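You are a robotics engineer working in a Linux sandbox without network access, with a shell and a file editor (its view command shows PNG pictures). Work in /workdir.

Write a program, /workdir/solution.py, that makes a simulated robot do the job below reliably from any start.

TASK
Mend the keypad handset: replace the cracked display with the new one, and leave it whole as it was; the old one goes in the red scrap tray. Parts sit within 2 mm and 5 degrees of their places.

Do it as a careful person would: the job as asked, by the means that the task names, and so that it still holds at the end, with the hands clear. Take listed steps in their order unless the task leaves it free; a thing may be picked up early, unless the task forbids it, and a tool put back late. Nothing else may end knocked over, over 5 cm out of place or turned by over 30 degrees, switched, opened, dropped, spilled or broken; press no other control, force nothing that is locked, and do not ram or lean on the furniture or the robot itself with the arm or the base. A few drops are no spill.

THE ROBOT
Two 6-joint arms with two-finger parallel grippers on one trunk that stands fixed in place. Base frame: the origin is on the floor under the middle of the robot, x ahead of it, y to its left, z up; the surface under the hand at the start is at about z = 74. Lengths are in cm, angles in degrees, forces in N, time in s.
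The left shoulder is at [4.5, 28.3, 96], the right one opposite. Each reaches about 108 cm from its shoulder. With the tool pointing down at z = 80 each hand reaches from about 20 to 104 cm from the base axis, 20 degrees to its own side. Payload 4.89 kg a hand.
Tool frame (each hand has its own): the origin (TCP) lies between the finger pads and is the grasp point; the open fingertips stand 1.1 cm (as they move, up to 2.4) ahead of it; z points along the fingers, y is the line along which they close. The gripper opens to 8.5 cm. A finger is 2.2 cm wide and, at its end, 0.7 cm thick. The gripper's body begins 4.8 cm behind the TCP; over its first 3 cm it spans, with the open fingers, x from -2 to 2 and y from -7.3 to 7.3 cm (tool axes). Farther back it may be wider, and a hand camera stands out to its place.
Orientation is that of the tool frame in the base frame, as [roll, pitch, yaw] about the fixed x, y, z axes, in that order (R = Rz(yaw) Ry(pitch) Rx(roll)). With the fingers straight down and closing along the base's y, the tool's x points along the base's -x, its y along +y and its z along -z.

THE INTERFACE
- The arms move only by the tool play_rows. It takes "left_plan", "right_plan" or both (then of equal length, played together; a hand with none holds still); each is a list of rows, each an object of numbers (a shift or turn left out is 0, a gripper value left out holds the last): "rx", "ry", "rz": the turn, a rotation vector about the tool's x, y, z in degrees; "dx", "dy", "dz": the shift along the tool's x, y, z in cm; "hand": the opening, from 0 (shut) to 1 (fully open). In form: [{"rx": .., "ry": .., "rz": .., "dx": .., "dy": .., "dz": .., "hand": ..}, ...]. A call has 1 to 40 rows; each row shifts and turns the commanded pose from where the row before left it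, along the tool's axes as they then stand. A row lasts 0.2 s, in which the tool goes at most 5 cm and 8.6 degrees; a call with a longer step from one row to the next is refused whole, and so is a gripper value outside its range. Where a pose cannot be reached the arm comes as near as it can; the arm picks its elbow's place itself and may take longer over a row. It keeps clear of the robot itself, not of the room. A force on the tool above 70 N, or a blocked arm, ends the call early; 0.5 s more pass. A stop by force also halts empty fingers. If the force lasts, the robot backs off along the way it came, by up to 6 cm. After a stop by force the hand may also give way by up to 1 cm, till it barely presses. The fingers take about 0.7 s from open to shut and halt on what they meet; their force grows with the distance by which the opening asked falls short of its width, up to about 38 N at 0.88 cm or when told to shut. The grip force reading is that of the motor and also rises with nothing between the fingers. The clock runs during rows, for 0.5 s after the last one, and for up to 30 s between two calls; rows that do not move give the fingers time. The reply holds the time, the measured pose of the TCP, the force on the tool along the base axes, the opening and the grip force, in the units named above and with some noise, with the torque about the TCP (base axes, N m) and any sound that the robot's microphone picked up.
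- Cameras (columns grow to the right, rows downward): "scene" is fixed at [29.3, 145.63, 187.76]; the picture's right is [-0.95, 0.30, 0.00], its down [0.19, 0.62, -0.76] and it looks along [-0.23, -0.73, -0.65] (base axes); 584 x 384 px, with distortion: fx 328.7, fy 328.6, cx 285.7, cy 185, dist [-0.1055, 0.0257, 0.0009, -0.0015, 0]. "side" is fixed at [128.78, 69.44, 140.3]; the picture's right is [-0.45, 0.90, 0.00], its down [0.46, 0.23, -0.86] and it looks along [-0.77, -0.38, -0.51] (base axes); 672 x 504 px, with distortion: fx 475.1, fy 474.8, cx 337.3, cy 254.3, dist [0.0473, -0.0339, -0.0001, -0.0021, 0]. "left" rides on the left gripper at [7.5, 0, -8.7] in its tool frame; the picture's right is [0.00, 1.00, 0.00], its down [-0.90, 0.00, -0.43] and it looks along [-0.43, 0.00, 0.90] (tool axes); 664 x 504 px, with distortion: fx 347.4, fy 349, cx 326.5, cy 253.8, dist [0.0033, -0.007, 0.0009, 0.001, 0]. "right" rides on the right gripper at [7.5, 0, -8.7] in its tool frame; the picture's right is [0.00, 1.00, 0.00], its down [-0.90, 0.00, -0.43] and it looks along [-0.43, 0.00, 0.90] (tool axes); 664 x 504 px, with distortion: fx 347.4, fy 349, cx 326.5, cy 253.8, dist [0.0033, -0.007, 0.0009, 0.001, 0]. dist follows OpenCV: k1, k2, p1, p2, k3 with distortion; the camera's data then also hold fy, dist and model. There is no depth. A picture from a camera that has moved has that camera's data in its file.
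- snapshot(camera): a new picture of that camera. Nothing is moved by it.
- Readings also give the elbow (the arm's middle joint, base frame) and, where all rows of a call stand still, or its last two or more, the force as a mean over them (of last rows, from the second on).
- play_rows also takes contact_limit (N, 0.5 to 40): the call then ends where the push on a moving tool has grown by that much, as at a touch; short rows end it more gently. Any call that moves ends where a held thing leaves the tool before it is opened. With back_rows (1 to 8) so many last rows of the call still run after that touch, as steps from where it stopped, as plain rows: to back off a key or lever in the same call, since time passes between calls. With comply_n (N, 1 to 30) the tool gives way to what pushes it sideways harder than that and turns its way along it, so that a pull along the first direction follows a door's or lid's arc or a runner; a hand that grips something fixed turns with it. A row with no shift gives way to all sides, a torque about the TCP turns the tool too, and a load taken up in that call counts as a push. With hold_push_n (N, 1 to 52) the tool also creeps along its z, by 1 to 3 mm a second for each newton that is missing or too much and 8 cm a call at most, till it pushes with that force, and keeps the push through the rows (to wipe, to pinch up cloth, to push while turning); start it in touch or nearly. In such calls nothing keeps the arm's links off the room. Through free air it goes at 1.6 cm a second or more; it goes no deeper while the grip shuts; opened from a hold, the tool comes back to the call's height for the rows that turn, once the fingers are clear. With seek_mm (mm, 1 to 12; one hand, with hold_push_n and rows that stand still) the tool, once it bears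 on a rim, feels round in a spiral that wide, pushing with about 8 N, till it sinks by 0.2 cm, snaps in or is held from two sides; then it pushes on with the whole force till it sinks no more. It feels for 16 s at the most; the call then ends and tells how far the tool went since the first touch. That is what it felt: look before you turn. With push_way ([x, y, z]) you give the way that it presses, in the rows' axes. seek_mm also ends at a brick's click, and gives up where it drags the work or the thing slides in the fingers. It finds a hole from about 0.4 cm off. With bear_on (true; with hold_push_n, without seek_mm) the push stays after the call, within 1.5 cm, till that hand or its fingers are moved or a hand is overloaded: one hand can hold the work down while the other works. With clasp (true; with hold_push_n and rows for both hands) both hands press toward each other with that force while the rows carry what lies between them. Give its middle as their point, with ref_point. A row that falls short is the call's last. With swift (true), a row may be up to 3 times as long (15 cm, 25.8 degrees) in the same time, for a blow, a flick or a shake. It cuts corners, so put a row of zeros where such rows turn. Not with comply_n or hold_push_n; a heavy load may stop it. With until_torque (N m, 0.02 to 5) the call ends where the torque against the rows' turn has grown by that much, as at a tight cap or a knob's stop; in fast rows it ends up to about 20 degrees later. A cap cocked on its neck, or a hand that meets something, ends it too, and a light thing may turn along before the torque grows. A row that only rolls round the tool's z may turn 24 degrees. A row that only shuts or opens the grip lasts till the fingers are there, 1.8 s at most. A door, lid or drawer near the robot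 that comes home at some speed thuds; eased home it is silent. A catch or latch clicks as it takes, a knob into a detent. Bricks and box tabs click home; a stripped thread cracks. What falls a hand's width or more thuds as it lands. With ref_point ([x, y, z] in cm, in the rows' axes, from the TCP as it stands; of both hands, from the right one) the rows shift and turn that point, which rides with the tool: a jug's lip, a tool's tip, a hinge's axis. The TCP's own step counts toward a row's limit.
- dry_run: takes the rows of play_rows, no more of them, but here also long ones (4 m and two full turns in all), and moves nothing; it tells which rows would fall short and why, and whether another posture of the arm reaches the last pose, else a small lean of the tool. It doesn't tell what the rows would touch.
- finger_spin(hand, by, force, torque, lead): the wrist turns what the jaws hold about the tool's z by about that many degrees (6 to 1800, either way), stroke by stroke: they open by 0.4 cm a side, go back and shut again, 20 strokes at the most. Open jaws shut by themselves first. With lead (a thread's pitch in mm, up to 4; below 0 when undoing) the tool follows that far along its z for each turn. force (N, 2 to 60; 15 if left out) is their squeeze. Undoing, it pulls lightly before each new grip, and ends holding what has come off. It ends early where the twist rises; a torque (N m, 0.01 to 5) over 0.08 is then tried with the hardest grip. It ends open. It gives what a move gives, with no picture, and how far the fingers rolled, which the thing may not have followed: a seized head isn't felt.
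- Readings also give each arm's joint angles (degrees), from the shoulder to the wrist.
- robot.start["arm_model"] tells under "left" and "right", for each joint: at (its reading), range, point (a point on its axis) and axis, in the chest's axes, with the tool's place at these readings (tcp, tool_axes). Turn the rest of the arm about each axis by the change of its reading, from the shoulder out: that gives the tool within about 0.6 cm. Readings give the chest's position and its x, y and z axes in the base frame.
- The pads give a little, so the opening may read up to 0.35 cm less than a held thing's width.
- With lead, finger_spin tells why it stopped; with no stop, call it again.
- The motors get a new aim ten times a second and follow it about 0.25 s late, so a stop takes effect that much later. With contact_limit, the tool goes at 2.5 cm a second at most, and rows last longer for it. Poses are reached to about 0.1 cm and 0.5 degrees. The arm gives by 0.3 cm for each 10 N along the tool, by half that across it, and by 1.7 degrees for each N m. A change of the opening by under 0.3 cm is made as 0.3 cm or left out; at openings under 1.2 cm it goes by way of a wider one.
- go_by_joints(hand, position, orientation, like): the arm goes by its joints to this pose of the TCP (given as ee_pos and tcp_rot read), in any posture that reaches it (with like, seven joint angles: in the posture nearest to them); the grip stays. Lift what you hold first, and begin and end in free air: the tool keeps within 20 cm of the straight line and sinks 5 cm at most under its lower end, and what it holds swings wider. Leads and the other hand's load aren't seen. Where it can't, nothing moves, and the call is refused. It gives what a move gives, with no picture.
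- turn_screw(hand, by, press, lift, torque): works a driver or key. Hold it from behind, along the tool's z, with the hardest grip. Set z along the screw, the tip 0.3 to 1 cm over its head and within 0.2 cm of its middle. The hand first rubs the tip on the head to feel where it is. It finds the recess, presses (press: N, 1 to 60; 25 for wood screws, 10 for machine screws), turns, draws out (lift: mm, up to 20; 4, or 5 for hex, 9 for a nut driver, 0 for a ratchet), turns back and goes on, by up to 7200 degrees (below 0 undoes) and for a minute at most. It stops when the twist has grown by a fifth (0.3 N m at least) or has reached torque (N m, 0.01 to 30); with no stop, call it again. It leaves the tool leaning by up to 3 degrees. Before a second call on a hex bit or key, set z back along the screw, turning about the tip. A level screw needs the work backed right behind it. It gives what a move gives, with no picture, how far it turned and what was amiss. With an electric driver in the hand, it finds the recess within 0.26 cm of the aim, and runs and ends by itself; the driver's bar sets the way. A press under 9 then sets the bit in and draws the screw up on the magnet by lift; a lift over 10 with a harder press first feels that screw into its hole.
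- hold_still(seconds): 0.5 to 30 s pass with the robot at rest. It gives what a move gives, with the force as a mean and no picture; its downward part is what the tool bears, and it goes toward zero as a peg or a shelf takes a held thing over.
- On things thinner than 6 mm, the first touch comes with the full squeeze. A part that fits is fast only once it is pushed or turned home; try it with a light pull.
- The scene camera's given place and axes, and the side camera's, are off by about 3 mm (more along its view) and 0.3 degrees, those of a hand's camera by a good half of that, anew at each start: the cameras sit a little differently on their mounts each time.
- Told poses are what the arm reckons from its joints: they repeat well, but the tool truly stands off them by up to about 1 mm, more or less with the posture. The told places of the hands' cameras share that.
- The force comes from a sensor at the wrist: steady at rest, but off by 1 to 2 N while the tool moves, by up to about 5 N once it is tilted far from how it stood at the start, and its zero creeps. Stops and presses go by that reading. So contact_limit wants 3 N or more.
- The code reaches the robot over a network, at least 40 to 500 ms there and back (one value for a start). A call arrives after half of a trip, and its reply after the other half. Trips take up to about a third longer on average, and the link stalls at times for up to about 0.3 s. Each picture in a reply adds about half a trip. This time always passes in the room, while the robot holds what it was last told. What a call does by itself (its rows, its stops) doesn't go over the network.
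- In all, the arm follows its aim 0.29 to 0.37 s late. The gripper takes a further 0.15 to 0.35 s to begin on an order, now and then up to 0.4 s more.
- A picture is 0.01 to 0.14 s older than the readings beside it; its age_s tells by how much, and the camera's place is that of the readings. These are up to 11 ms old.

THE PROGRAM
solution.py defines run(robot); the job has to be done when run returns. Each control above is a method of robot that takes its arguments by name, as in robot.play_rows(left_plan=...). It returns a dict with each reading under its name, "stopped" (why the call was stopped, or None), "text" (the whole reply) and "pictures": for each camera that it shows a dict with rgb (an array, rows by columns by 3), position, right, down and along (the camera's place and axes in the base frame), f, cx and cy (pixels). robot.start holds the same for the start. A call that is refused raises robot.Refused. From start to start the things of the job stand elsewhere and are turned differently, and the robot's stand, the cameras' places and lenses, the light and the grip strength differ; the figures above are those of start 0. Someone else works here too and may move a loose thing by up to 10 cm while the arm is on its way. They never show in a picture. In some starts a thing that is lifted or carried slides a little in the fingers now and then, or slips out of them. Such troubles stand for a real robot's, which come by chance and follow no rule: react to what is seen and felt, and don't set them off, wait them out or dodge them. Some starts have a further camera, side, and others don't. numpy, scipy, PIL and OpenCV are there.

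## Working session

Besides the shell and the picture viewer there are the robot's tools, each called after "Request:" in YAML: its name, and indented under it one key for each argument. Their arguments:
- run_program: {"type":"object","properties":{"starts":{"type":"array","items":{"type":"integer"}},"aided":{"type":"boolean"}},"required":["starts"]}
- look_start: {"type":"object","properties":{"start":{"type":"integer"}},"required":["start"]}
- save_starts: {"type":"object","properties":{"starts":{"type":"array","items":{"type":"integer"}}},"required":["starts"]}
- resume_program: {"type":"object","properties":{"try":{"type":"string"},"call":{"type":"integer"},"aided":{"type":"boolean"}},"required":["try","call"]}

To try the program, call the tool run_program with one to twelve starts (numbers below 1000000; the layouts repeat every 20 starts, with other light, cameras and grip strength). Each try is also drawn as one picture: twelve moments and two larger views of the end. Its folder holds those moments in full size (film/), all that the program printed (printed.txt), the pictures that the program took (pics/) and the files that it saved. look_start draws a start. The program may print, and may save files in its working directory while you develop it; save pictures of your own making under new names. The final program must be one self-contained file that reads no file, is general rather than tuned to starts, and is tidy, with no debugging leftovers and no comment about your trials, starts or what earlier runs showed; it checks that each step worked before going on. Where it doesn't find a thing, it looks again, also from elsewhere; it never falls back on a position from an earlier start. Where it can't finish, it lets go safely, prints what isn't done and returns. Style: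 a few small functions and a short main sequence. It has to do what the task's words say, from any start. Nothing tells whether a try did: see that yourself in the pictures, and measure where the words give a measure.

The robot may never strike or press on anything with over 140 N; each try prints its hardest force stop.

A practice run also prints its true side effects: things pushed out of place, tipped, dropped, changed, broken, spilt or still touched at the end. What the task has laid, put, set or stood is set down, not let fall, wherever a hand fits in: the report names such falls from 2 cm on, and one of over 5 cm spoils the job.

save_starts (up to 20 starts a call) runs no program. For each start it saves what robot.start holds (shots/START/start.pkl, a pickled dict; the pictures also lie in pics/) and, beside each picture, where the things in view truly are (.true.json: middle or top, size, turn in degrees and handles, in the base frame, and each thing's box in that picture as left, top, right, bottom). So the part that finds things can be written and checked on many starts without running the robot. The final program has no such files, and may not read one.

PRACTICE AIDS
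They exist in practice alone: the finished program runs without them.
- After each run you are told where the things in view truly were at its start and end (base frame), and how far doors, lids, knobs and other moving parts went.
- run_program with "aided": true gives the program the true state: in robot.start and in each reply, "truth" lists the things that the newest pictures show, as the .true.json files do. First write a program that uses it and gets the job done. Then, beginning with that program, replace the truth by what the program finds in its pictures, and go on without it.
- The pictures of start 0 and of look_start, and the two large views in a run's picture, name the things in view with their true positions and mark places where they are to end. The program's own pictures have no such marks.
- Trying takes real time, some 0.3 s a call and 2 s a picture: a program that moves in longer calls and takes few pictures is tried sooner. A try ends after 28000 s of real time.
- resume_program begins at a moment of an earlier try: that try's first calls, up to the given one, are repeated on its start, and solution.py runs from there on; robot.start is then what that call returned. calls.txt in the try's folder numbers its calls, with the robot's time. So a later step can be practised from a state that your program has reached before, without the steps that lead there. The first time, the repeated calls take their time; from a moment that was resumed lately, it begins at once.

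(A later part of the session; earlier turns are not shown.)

```bash
cd /workdir; ls runs tools; cat > tools/logm.py <<'E'
import sys,pickle,cv2,numpy as np
# logm.py out cols scale  run:pattern ...
out,cols,scale=sys.argv[1],int(sys.argv[2]),float(sys.argv[3]); ims=[]
for a in sys.argv[4:]:
    run,pat=a.split(':'); log=pickle.load(open(f'/workdir/runs/{run}/log.pkl','rb'))
    for i,e in enumerate(log):
        if any((p.isdigit() and int(p)==i) or (not p.isdigit() and p in e['tag']) for p in pat.split(',')):
            im=cv2.imdecode(e['pic']['rgb'],1)[...,::-1]
            im=cv2.resize(np.ascontiguousarray(im),None,fx=scale,fy=scale,interpolation=cv2.INTER_CUBIC if scale>=1 else cv2.INTER_AREA)
            cv2.putText(im,f"{run} {i} {e['tag']}",(5,16),0,0.5,(0,255,255),1); ims.append(im)
while len(ims)%cols: ims.append(np.zeros_like(ims[0]))
cv2.imwrite(out,np.vstack([np.hstack(ims[i:i+cols]) for i in range(0,len(ims),cols)]))
E
python3 tools/logm.py out/a.png 3 0.9 008_start2:lost 008_start3:lost "008_start3:put front cover,around inner" 008_start7:lost2; grep -n "70 N" runs/008_start7/printed.txt | head -2 | cut -c1-300
```

```text
runs:
002_start0
003_start0
004_start0
005_start0
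006_start0
007_start1
007_start2
007_start3
007_start7
008_start1
008_start2
008_start3
008_start7

tools:
e1.py
e2.py
e3.py
e4.py
e5.py
e6.py
lib0.py
mont.py
12:STOPPED stopped in row 12 (left hand): the force on the tool passed its limit at 70 N (the reading
13:stopped in row 12 (left hand): the force on the tool passed its limit at 70 N (the readings are from after the stop); the commanded pose is now the measured one
```

View /workdir/out/a.png

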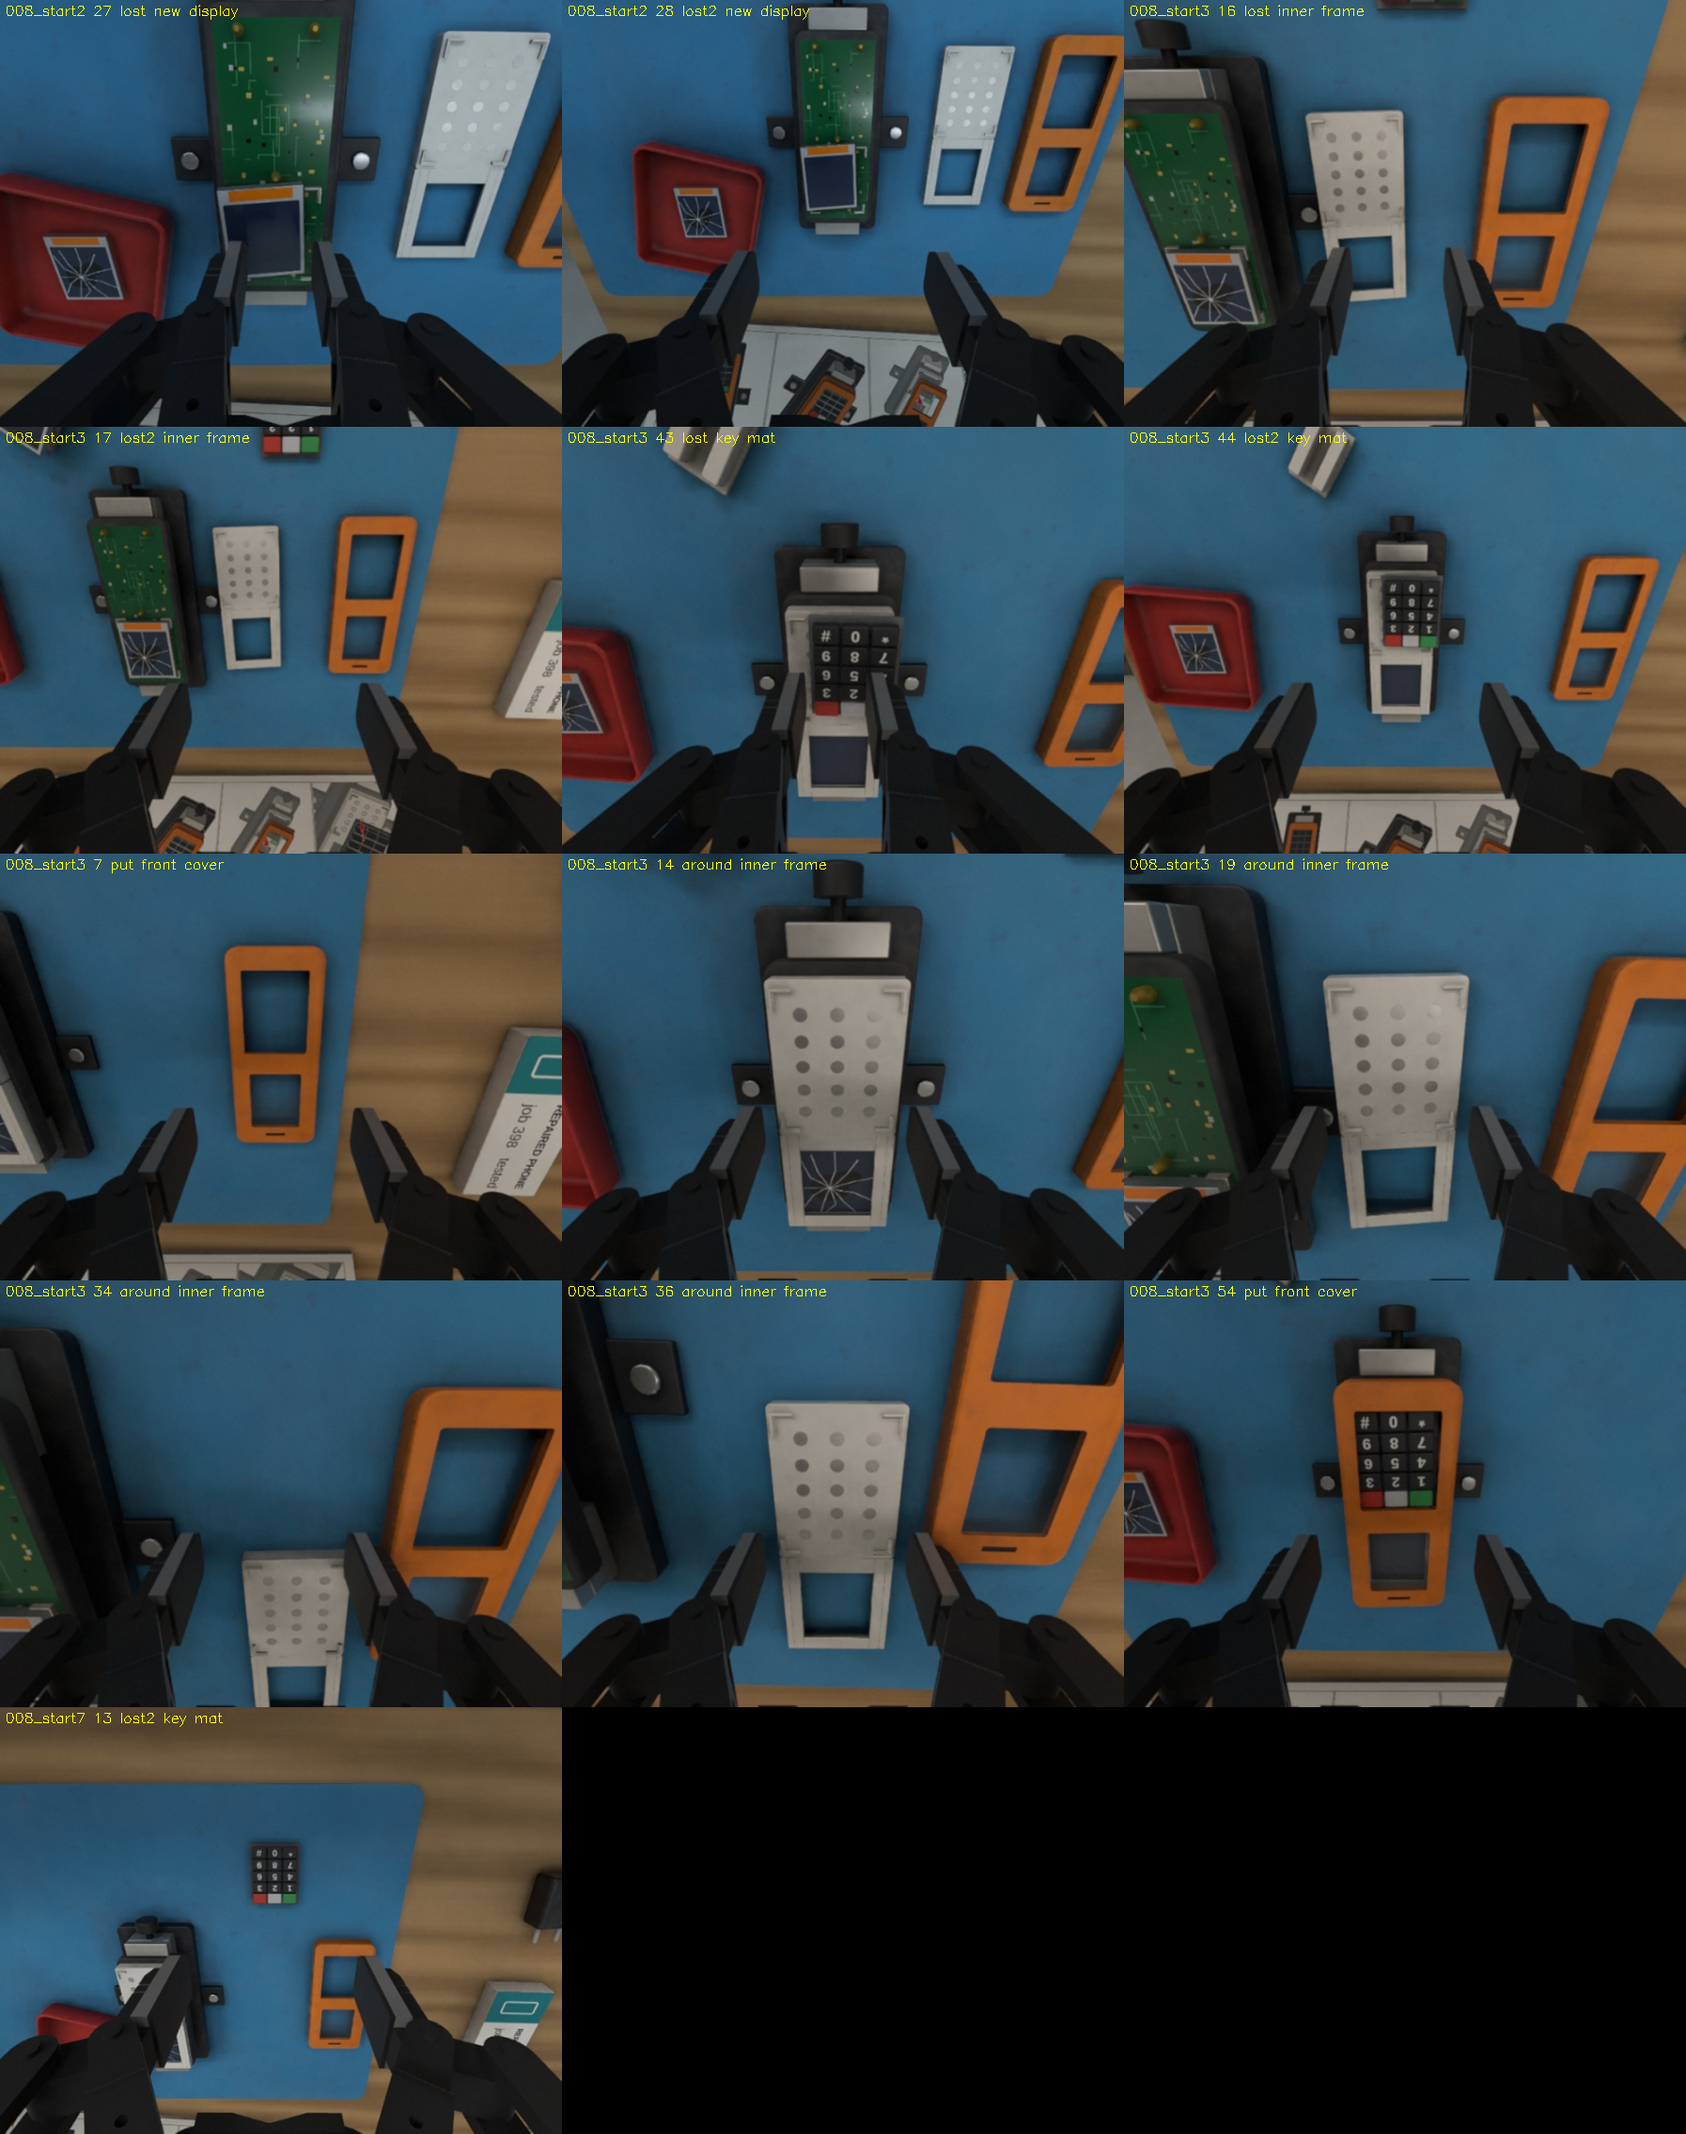

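```bash
cd /workdir; ls; ls tools runs shots; cat tools/lib0.py; cat tools/e6.py
```

```text
out
pics
runs
shots
solution.py
start0
tools
runs:
002_start0
003_start0
004_start0
005_start0
006_start0
007_start1
007_start2
007_start3
007_start7
008_start1
008_start2
008_start3
008_start7

shots:
0
1
2
3
4
5
6
7
8
9

tools:
e1.py
e2.py
e3.py
e4.py
e5.py
e6.py
lib0.py
logm.py
mont.py
import numpy as np, cv2, pickle, time
from scipy.spatial.transform import Rotation as Rot

def rpy(a): return Rot.from_euler('xyz', a, degrees=True).as_matrix()
def down(yaw, pitch=0.0):
    """fingers down; yaw = heading the camera leans to; pitch<0 tilts fingers back so camera looks more straight down"""
    return Rot.from_euler('z', yaw, degrees=True).as_matrix() @ Rot.from_euler('y', -pitch, degrees=True).as_matrix() @ np.diag([-1., 1, -1])
CAM = np.array([7.5, 0, -8.7]); ALONG = np.array([-0.43, 0, 0.903])
class Arm:
    def __init__(s, robot, side):
        s.r, s.side = robot, side; s.take(robot.start); s.cp, s.cR = s.p.copy(), s.R.copy()
    def take(s, rep):
        s.rep = rep
        s.p = np.array(rep[s.side + '_ee_pos'], float); s.R = rpy(rep[s.side + '_tcp_rot'])
        s.f = np.array(rep[s.side + '_wrist_force']); s.open = rep[s.side + '_opening']
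        return rep
    def rows(s, p, R, step=4.0, turn=8.0, p0=None, R0=None):
        p0 = s.cp if p0 is None else p0; R0 = s.cR if R0 is None else R0
        rv = Rot.from_matrix(R0.T @ R).as_rotvec(degrees=True); d = np.asarray(p, float) - p0
        n = max(1, int(np.ceil(max(np.linalg.norm(d) / step, np.linalg.norm(rv) / turn))))
        out = []; Rc = R0
        for i in range(n):
            dl = Rc.T @ d / n
            out.append(dict(dx=dl[0], dy=dl[1], dz=dl[2], rx=rv[0] / n, ry=rv[1] / n, rz=rv[2] / n))
            Rc = Rc @ Rot.from_rotvec(rv / n, degrees=True).as_matrix()
        return [{k: float(v) for k, v in r.items()} for r in out]
    def play(s, rows, **kw):
        for i in range(0, len(rows), 40):
            s.take(s.r.play_rows(**{s.side + '_plan': rows[i:i + 40]}, **kw))
            if s.rep['stopped']:
                print('STOPPED', s.rep['stopped'][:90]); s.cp = s.p.copy(); break
            for r in rows[i:i + 40]:
                s.cp = s.cp + s.cR @ [r.get(k, 0) for k in ('dx', 'dy', 'dz')]
                s.cR = s.cR @ Rot.from_rotvec([r.get(k, 0) for k in ('rx', 'ry', 'rz')], degrees=True).as_matrix()
        return s.rep
    def go(s, p, R=None, step=4.0, turn=8.0, hand=None, **kw):
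        rows = s.rows(p, s.cR if R is None else R, step, turn)
        if hand is not None: rows[0]['hand'] = hand
        return s.play(rows, **kw)
    def grip(s, cm, n=1):
        return s.play([{'hand': float(np.clip(cm / 8.5, 0, 1))}] * n)
    def look(s, target, dist, R):
        p = np.asarray(target) - R @ ALONG * dist - R @ CAM
        s.go(p, R); return p
    def snap(s, name=None):
        rep = s.r.snapshot(camera=s.side); pic = rep['pictures'][s.side]
        if name:
            pickle.dump({'pic': pic, 'p': s.p, 'R': s.R, 'truth': rep.get('truth'), 'open': s.open}, open(name + '.pkl', 'wb'))
        return pic
    def say(s, tag=''):
        r = s.rep; k = s.side
        print(tag, 't', r['time'], 'p', r[k + '_ee_pos'], 'rot', r[k + '_tcp_rot'], 'F', r[k + '_wrist_force'], 'T', r[k + '_ft_torque'], 'open', r[k + '_opening'], 'gf', r[k + '_grasp_force'], 'err', np.round(s.p - s.cp, 2), extra(r))
def extra(r):
    return [l for l in r['text'].split('\n') if not l.startswith(("time", "left", "right", "chest"))]
def truth(rep):
    return {t['name']: t for t in rep['truth']}

def tip(w): return 1.0 + np.sqrt(5.715**2 - (w / 2 - 0.49)**2) * 0.96 - 4.3 * 0.96
def run(robot):
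    L = Arm(robot, 'left'); Rr = Arm(robot, 'right')
    log = []
    known = dict(truth(robot.start))
    def snap(tag):
        rep = robot.snapshot(camera='left'); pic = dict(rep['pictures']['left'])
        pic['rgb'] = cv2.imencode('.png', pic['rgb'])[1]
        for n, t in truth(rep).items():
            if 'centre' in t and 'yaw' in t and n in known and (np.abs(np.subtract(t['centre'], known[n]['centre'])).max() > 0.11 or abs(t['yaw'] - known[n]['yaw']) > 1.1 or t['tilt'] != known[n]['tilt']):
                print('   [%s] %s %s yaw %s tilt %s' % (tag, n, t['centre'], t['yaw'], t['tilt']), 'rel tool', np.round(L.R.T @ (t['centre'] - L.p), 2))
            known[n] = t
        log.append(dict(tag=tag, pic=pic, p=L.p, R=L.R, open=L.open, truth=truth(rep))); pickle.dump(log, open('log.pkl', 'wb'))
    Rr.go(Rr.p + [0, 0, 8]); Rr.go([35, -45, 112])
    L.go(L.p + [0, 0, 8]); L.go([50, 3, 106], down(0, -20)); snap('survey')
    ph = np.array(known['phone body']['centre']); py = known['phone body']['yaw'] + 90
    fw = np.array([np.cos(np.radians(py)), np.sin(np.radians(py)), 0]); lt = np.array([-fw[1], fw[0], 0])
    R = down(py)
    def at(f, l, z): return ph * [1, 1, 0] + fw * f + lt * l + [0, 0, z]
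    L.go(at(-3, 0, 99), down(py, -15)); snap('survey2')
    L.go(at(-3, 13, 86), down(py)); snap('fingers')
    SPEC = {'front cover': (5.6, 0.35, 1.2), 'key mat': (3.7, 0.22, 0.7), 'inner frame': (4.9, 0.25, 0.9), 'cracked display': (3.8, 0.12, 0.5), 'new display': (3.8, 0.12, 0.5)}
    def pose(n):
        t = known[n]; w, g, h = SPEC[n]
        return np.array([t['centre'][0], t['centre'][1], t['foot_top_z'][0] + g + tip(w)]), down(t['yaw'] + 90)
    class Lost(Exception): pass
    def go(*a, **k):
        L.go(*a, **k)
        if L.rep['stopped'] and 'changed by' not in L.rep['stopped']:
            print(L.rep['stopped']); L.say('LOST'); raise Lost
    def pick(n):
        w = SPEC[n][0]
        for i in range(4):
            p, R = pose(n)
            go([L.cp[0], L.cp[1], max(L.cp[2], 84)]); go([p[0], p[1], 84], R, hand=(w + 1.2) / 8.5); snap('hover ' + n)
            if np.linalg.norm(pose(n)[0] - p) > 0.2: continue
            go(p + [0, 0, 1.0], R); go(p, R, step=0.3, contact_limit=3); snap('around ' + n)
            if np.linalg.norm(pose(n)[0] - p) > 0.2: continue
            break
        L.grip(w - 0.9); L.say('grip ' + n)
        go(p + [0, 0, 1.6], step=0.2); print(extra(L.rep))
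        go([p[0], p[1], 82.2], step=1); snap('held ' + n)
    def put(n, p, R, push=4):
        w = SPEC[n][0]
        go([p[0], p[1], 82.2], R, step=2.5); snap('carried ' + n)
        t = known[n]; off = np.array(t['centre']) - L.p; p = p - off * [1, 1, 0]
        go(p + [0, 0, 0.8], R, step=2)
        go(p - [0, 0, 0.6], R, step=0.1, contact_limit=3); print('   height over plan %.2f' % (L.p[2] - p[2]))
        if push:
            for i in range(push):
                L.play([{'dz': 0.2}])
                if 'snap' in L.rep['text']: L.say('snapped'); break
            L.say('pushed'); print('   height over plan %.2f' % (L.p[2] - p[2]))
            L.go(L.p)
        L.grip(w + 1); go([p[0], p[1], 84]); snap('put ' + n)
    def move(n, where, push=0):
        for i in range(3):
            try:
                pick(n); p, R = where(); put(n, p, R, push); return
            except Lost:
                L.play([{}] * 3); snap('lost ' + n); L.grip(7); L.go([L.cp[0], L.cp[1], 90]); snap('lost2 ' + n)
    seat = {n: pose(n) for n in SPEC}
    def spot(n, f, l): return lambda: (at(f, l, 74.2 + SPEC[n][1] + tip(SPEC[n][0])), R)
    move('front cover', spot('front cover', 0, 17.5))
    move('key mat', spot('key mat', -13, 11))
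    move('inner frame', spot('inner frame', 0, 10))
    move('cracked display', lambda: (np.array(known['keypad scrap']['top']) + [0, 0, 0.12 + tip(3.8)], R))
    move('new display', lambda: seat['cracked display'], 2)
    move('inner frame', lambda: seat['inner frame'], 1)
    move('key mat', lambda: seat['key mat'], 1)
    move('front cover', lambda: seat['front cover'], 11)
```

```bash
cd /workdir; cat tools/mont.py tools/logm.py; ls shots/0 shots/0/pics; cat shots/0/pics/*left*.true.json | head -80
```

```text
import sys,pickle,cv2,numpy as np
# mont.py out cols scale [rot] files...
out,cols,scale=sys.argv[1],int(sys.argv[2]),float(sys.argv[3]); fs=sys.argv[4:]
rot=fs[0]=='rot'
if rot: fs=fs[1:]
ims=[]
for f in fs:
    im=pickle.load(open(f,'rb'))['pic']['rgb'][...,::-1] if f.endswith('pkl') else cv2.imread(f)
    if rot: im=im[::-1,::-1]
    im=cv2.resize(np.ascontiguousarray(im),(int(664*scale),int(504*scale)),interpolation=cv2.INTER_CUBIC if scale>=1 else cv2.INTER_AREA)
    cv2.putText(im,f.split('/')[-1],(5,18),0,0.6,(0,255,255),2); ims.append(im)
while len(ims)%cols: ims.append(np.zeros_like(ims[0]))
cv2.imwrite(out,np.vstack([np.hstack(ims[i:i+cols]) for i in range(0,len(ims),cols)]))
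import sys,pickle,cv2,numpy as np
# logm.py out cols scale  run:pattern ...
out,cols,scale=sys.argv[1],int(sys.argv[2]),float(sys.argv[3]); ims=[]
for a in sys.argv[4:]:
    run,pat=a.split(':'); log=pickle.load(open(f'/workdir/runs/{run}/log.pkl','rb'))
    for i,e in enumerate(log):
        if any((p.isdigit() and int(p)==i) or (not p.isdigit() and p in e['tag']) for p in pat.split(',')):
            im=cv2.imdecode(e['pic']['rgb'],1)[...,::-1]
            im=cv2.resize(np.ascontiguousarray(im),None,fx=scale,fy=scale,interpolation=cv2.INTER_CUBIC if scale>=1 else cv2.INTER_AREA)
            cv2.putText(im,f"{run} {i} {e['tag']}",(5,16),0,0.5,(0,255,255),1); ims.append(im)
while len(ims)%cols: ims.append(np.zeros_like(ims[0]))
cv2.imwrite(out,np.vstack([np.hstack(ims[i:i+cols]) for i in range(0,len(ims),cols)]))
shots/0:
pics
start.pkl

shots/0/pics:
000_left.json
000_left.png
000_left.true.json
000_right.json
000_right.png
000_right.true.json
000_scene.json
000_scene.png
000_scene.true.json
000_side.json
000_side.png
000_side.true.json
{"time_s": 0.0, "things": [{"name": "new display", "centre": [47.0, 4.7, 75.8], "size": [3.8, 4.8, 0.5], "yaw": -105.0, "tilt": 0, "foot_top_z": [75.6, 76.1], "box": [125, 30, 167, 94]}, {"name": "inner frame", "centre": [60.3, 4.1, 78.1], "size": [4.9, 12.1, 0.9], "yaw": -135.0, "tilt": 0, "foot_top_z": [77.6, 78.5], "box": [118, 198, 144, 242]}, {"name": "key mat", "centre": [58.3, 6.1, 78.7], "size": [4.2, 5.4, 0.7], "yaw": -135.0, "tilt": 0, "foot_top_z": [78.3, 79.0], "box": [142, 152, 198, 210]}, {"name": "phone body", "centre": [60.3, 4.0, 77.4], "size": [5.4, 13.2, 1.5], "yaw": -135.0, "tilt": 0, "foot_top_z": [76.6, 78.1], "box": [174, 138, 214, 176]}, {"name": "front cover", "centre": [60.3, 4.0, 78.2], "size": [5.6, 13.2, 1.2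], "yaw": -135.0, "tilt": 0, "foot_top_z": [77.6, 78.8], "box": [103, 138, 212, 254]}, {"name": "cracked display", "centre": [62.4, 1.9, 77.9], "size": [3.8, 4.8, 0.5], "yaw": -135.0, "tilt": 0, "foot_top_z": [77.6, 78.1], "box": [119, 199, 162, 240]}, {"name": "keypad scrap", "top": [49.6, -9.1, 74.6], "size": [10.4, 9.4], "yaw": 142.0}, {"name": "red scrap tray", "centre": [49.6, -9.1, 75.3], "size": [11.0, 10.0, 2.2], "yaw": 142.0, "tilt": 0, "foot_top_z": [74.2, 76.4], "box": [-13, 11, 89, 163]}, {"name": "display rest", "centre": [47.0, 4.7, 74.9], "size": [3.0, 4.4, 1.4], "yaw": -105.0, "tilt": 0, "foot_top_z": [74.2, 75.6], "box": [165, 44, 169, 90]}, {"name": "leaflet", "centre": [87.2, -11.4, 87.3], "size": [42.0, 19.3, 26.5], "yaw": -132.0, "tilt": 0, "foot_top_z": [74.0, 100.5], "box": [-14, 236, 253, 515]}, {"name": "black charger", "centre": [78.3, 36.3, 75.0], "size": [6.6, 3.8, 2.1], "yaw": -40.0, "tilt": 0, "foot_top_z": [74.0, 76.1], "box": [402, 293, 452, 336]}]}
```

```bash
cd /workdir; python tools/logm.py out/a.png 3 0.8 008_start1:0,1,2,3,4,5 008_start2:0,1,2; python - <<'E'
import pickle
for r in ['008_start1','008_start2','008_start3','008_start7']:
    log=pickle.load(open(f'runs/{r}/log.pkl','rb')); print(r,[ (i,e['tag']) for i,e in enumerate(log)])
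E
```

```text
008_start1 [(0, 'survey'), (1, 'survey2'), (2, 'fingers'), (3, 'hover front cover'), (4, 'around front cover'), (5, 'held front cover'), (6, 'carried front cover'), (7, 'put front cover'), (8, 'hover key mat'), (9, 'around key mat'), (10, 'held key mat'), (11, 'carried key mat'), (12, 'put key mat'), (13, 'hover inner frame'), (14, 'around inner frame'), (15, 'held inner frame'), (16, 'carried inner frame'), (17, 'put inner frame'), (18, 'hover cracked display'), (19, 'around cracked display'), (20, 'held cracked display'), (21, 'carried cracked display'), (22, 'put cracked display'), (23, 'hover new display'), (24, 'around new display'), (25, 'held new display'), (26, 'carried new display'), (27, 'put new display'), (28, 'hover inner frame'), (29, 'around inner frame'), (30, 'held inner frame'), (31, 'carried inner frame'), (32, 'put inner frame'), (33, 'hover key mat'), (34, 'around key mat'), (35, 'held key mat'), (36, 'carried key mat'), (37, 'put key mat'), (38, 'hover front cover'), (39, 'around front cover'), (40, 'held front cover'), (41, 'carried front cover'), (42, 'put front cover')]
008_start2 [(0, 'survey'), (1, 'survey2'), (2, 'fingers'), (3, 'hover front cover'), (4, 'around front cover'), (5, 'held front cover'), (6, 'carried front cover'), (7, 'put front cover'), (8, 'hover key mat'), (9, 'around key mat'), (10, 'held key mat'), (11, 'carried key mat'), (12, 'put key mat'), (13, 'hover inner frame'), (14, 'around inner frame'), (15, 'held inner frame'), (16, 'carried inner frame'), (17, 'put inner frame'), (18, 'hover cracked display'), (19, 'around cracked display'), (20, 'held cracked display'), (21, 'carried cracked display'), (22, 'put cracked display'), (23, 'hover new display'), (24, 'around new display'), (25, 'held new display'), (26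, 'carried new display'), (27, 'lost new display'), (28, 'lost2 new display'), (29, 'hover new display'), (30, 'around new display'), (31, 'held new display'), (32, 'carried new display'), (33, 'put new display'), (34, 'hover inner frame'), (35, 'around inner frame'), (36, 'held inner frame'), (37, 'carried inner frame'), (38, 'put inner frame'), (39, 'hover key mat'), (40, 'around key mat'), (41, 'held key mat'), (42, 'carried key mat'), (43, 'put key mat'), (44, 'hover front cover'), (45, 'around front cover'), (46, 'held front cover'), (47, 'carried front cover'), (48, 'put front cover')]
008_start3 [(0, 'survey'), (1, 'survey2'), (2, 'fingers'), (3, 'hover front cover'), (4, 'around front cover'), (5, 'held front cover'), (6, 'carried front cover'), (7, 'put front cover'), (8, 'hover key mat'), (9, 'around key mat'), (10, 'held key mat'), (11, 'carried key mat'), (12, 'put key mat'), (13, 'hover inner frame'), (14, 'around inner frame'), (15, 'held inner frame'), (16, 'lost inner frame'), (17, 'lost2 inner frame'), (18, 'hover inner frame'), (19, 'around inner frame'), (20, 'held inner frame'), (21, 'carried inner frame'), (22, 'put inner frame'), (23, 'hover cracked display'), (24, 'around cracked display'), (25, 'held cracked display'), (26, 'carried cracked display'), (27, 'put cracked display'), (28, 'hover new display'), (29, 'around new display'), (30, 'held new display'), (31, 'carried new display'), (32, 'put new display'), (33, 'hover inner frame'), (34, 'around inner frame'), (35, 'hover inner frame'), (36, 'around inner frame'), (37, 'held inner frame'), (38, 'carried inner frame'), (39, 'put inner frame'), (40, 'hover key mat'), (41, 'around key mat'), (42, 'held key mat'), (43, 'lost key mat'), (44, 'lost2 key mat'), (45, 'hover key mat'), (46, 'around key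 mat'), (47, 'held key mat'), (48, 'carried key mat'), (49, 'put key mat'), (50, 'hover front cover'), (51, 'around front cover'), (52, 'held front cover'), (53, 'carried front cover'), (54, 'put front cover')]
008_start7 [(0, 'survey'), (1, 'survey2'), (2, 'fingers'), (3, 'hover front cover'), (4, 'around front cover'), (5, 'held front cover'), (6, 'carried front cover'), (7, 'put front cover'), (8, 'hover key mat'), (9, 'around key mat'), (10, 'held key mat'), (11, 'carried key mat'), (12, 'lost key mat'), (13, 'lost2 key mat'), (14, 'hover key mat'), (15, 'around key mat'), (16, 'held key mat'), (17, 'carried key mat'), (18, 'put key mat'), (19, 'hover inner frame'), (20, 'around inner frame'), (21, 'held inner frame'), (22, 'carried inner frame'), (23, 'put inner frame'), (24, 'hover cracked display'), (25, 'around cracked display'), (26, 'held cracked display'), (27, 'carried cracked display'), (28, 'put cracked display'), (29, 'hover new display'), (30, 'around new display'), (31, 'held new display'), (32, 'carried new display'), (33, 'put new display'), (34, 'hover inner frame'), (35, 'around inner frame'), (36, 'held inner frame'), (37, 'carried inner frame'), (38, 'put inner frame'), (39, 'hover key mat'), (40, 'around key mat'), (41, 'held key mat'), (42, 'carried key mat'), (43, 'put key mat'), (44, 'hover front cover'), (45, 'around front cover'), (46, 'held front cover'), (47, 'carried front cover'), (48, 'put front cover')]
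```

View /workdir/out/a.png

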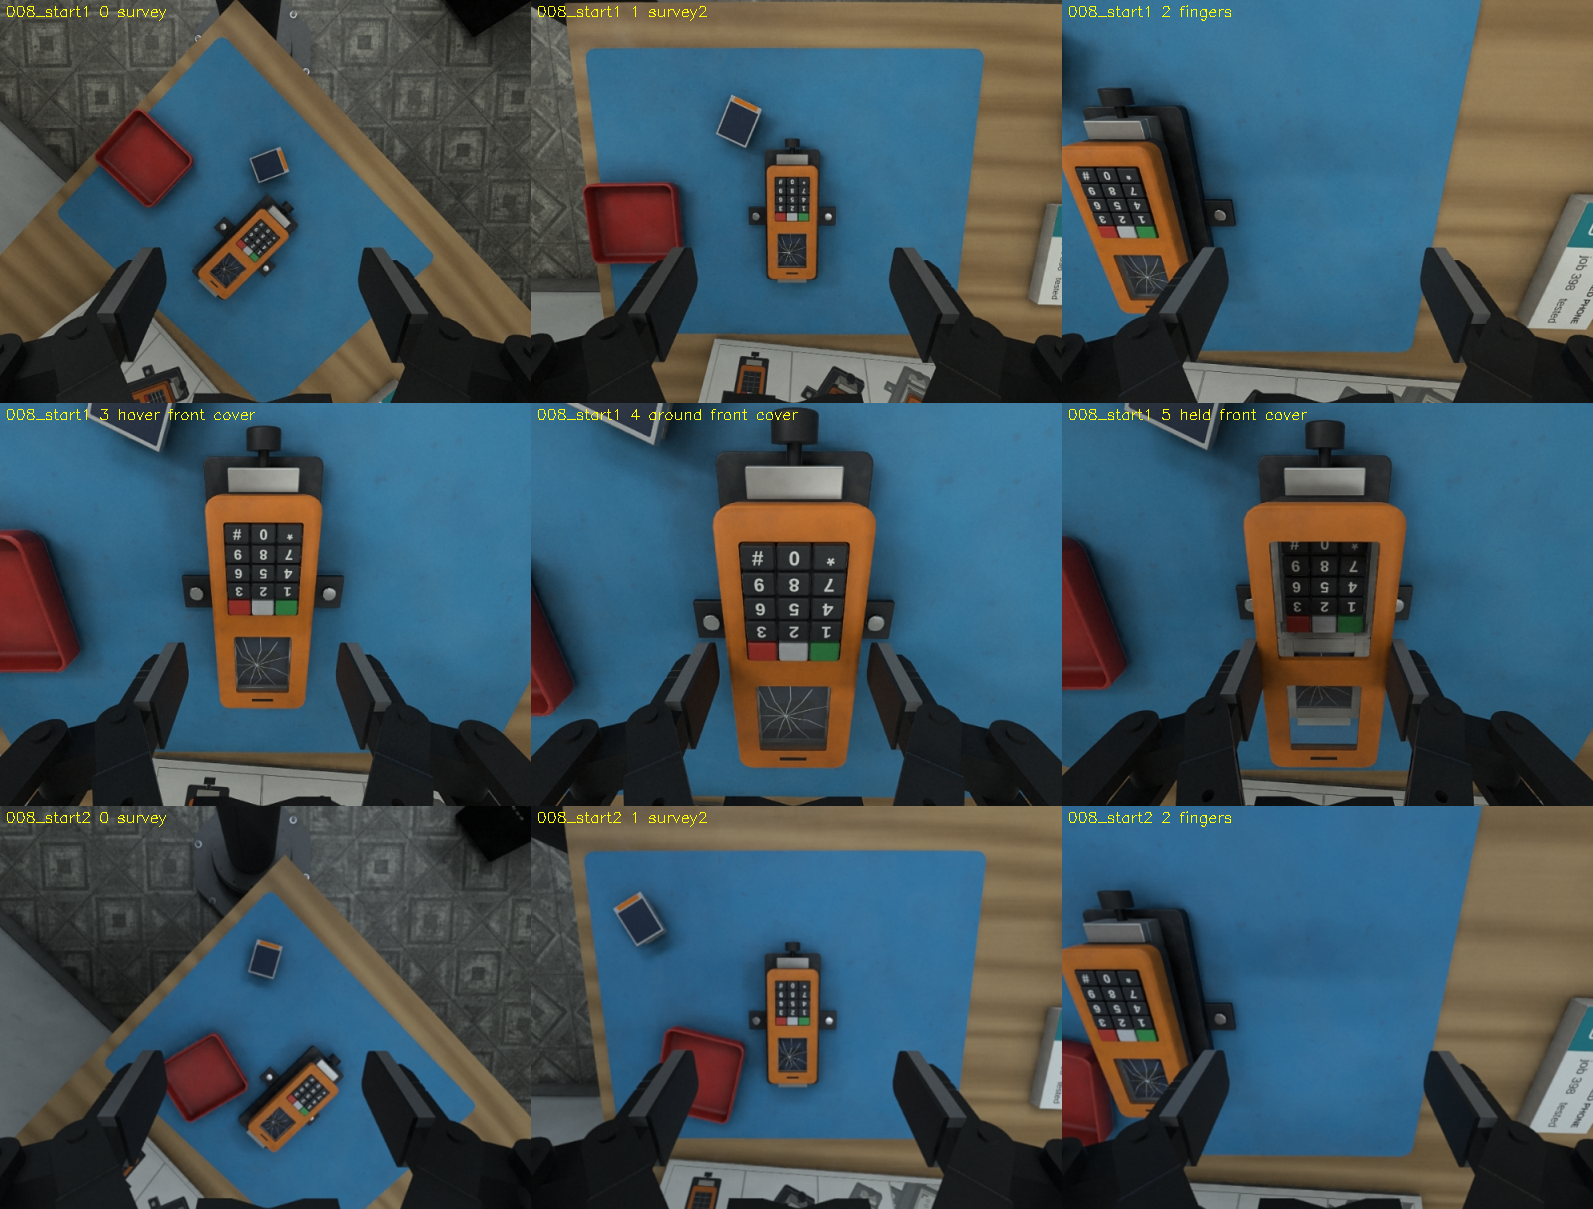

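```bash
cd /workdir; python tools/logm.py out/a.png 3 0.95 008_start1:8,9,10,13,14,15,18,19,20; python tools/logm.py out/b.png 3 0.95 008_start1:23,24,25,26,28,29,33,34,38
```

```text
(no output)
```

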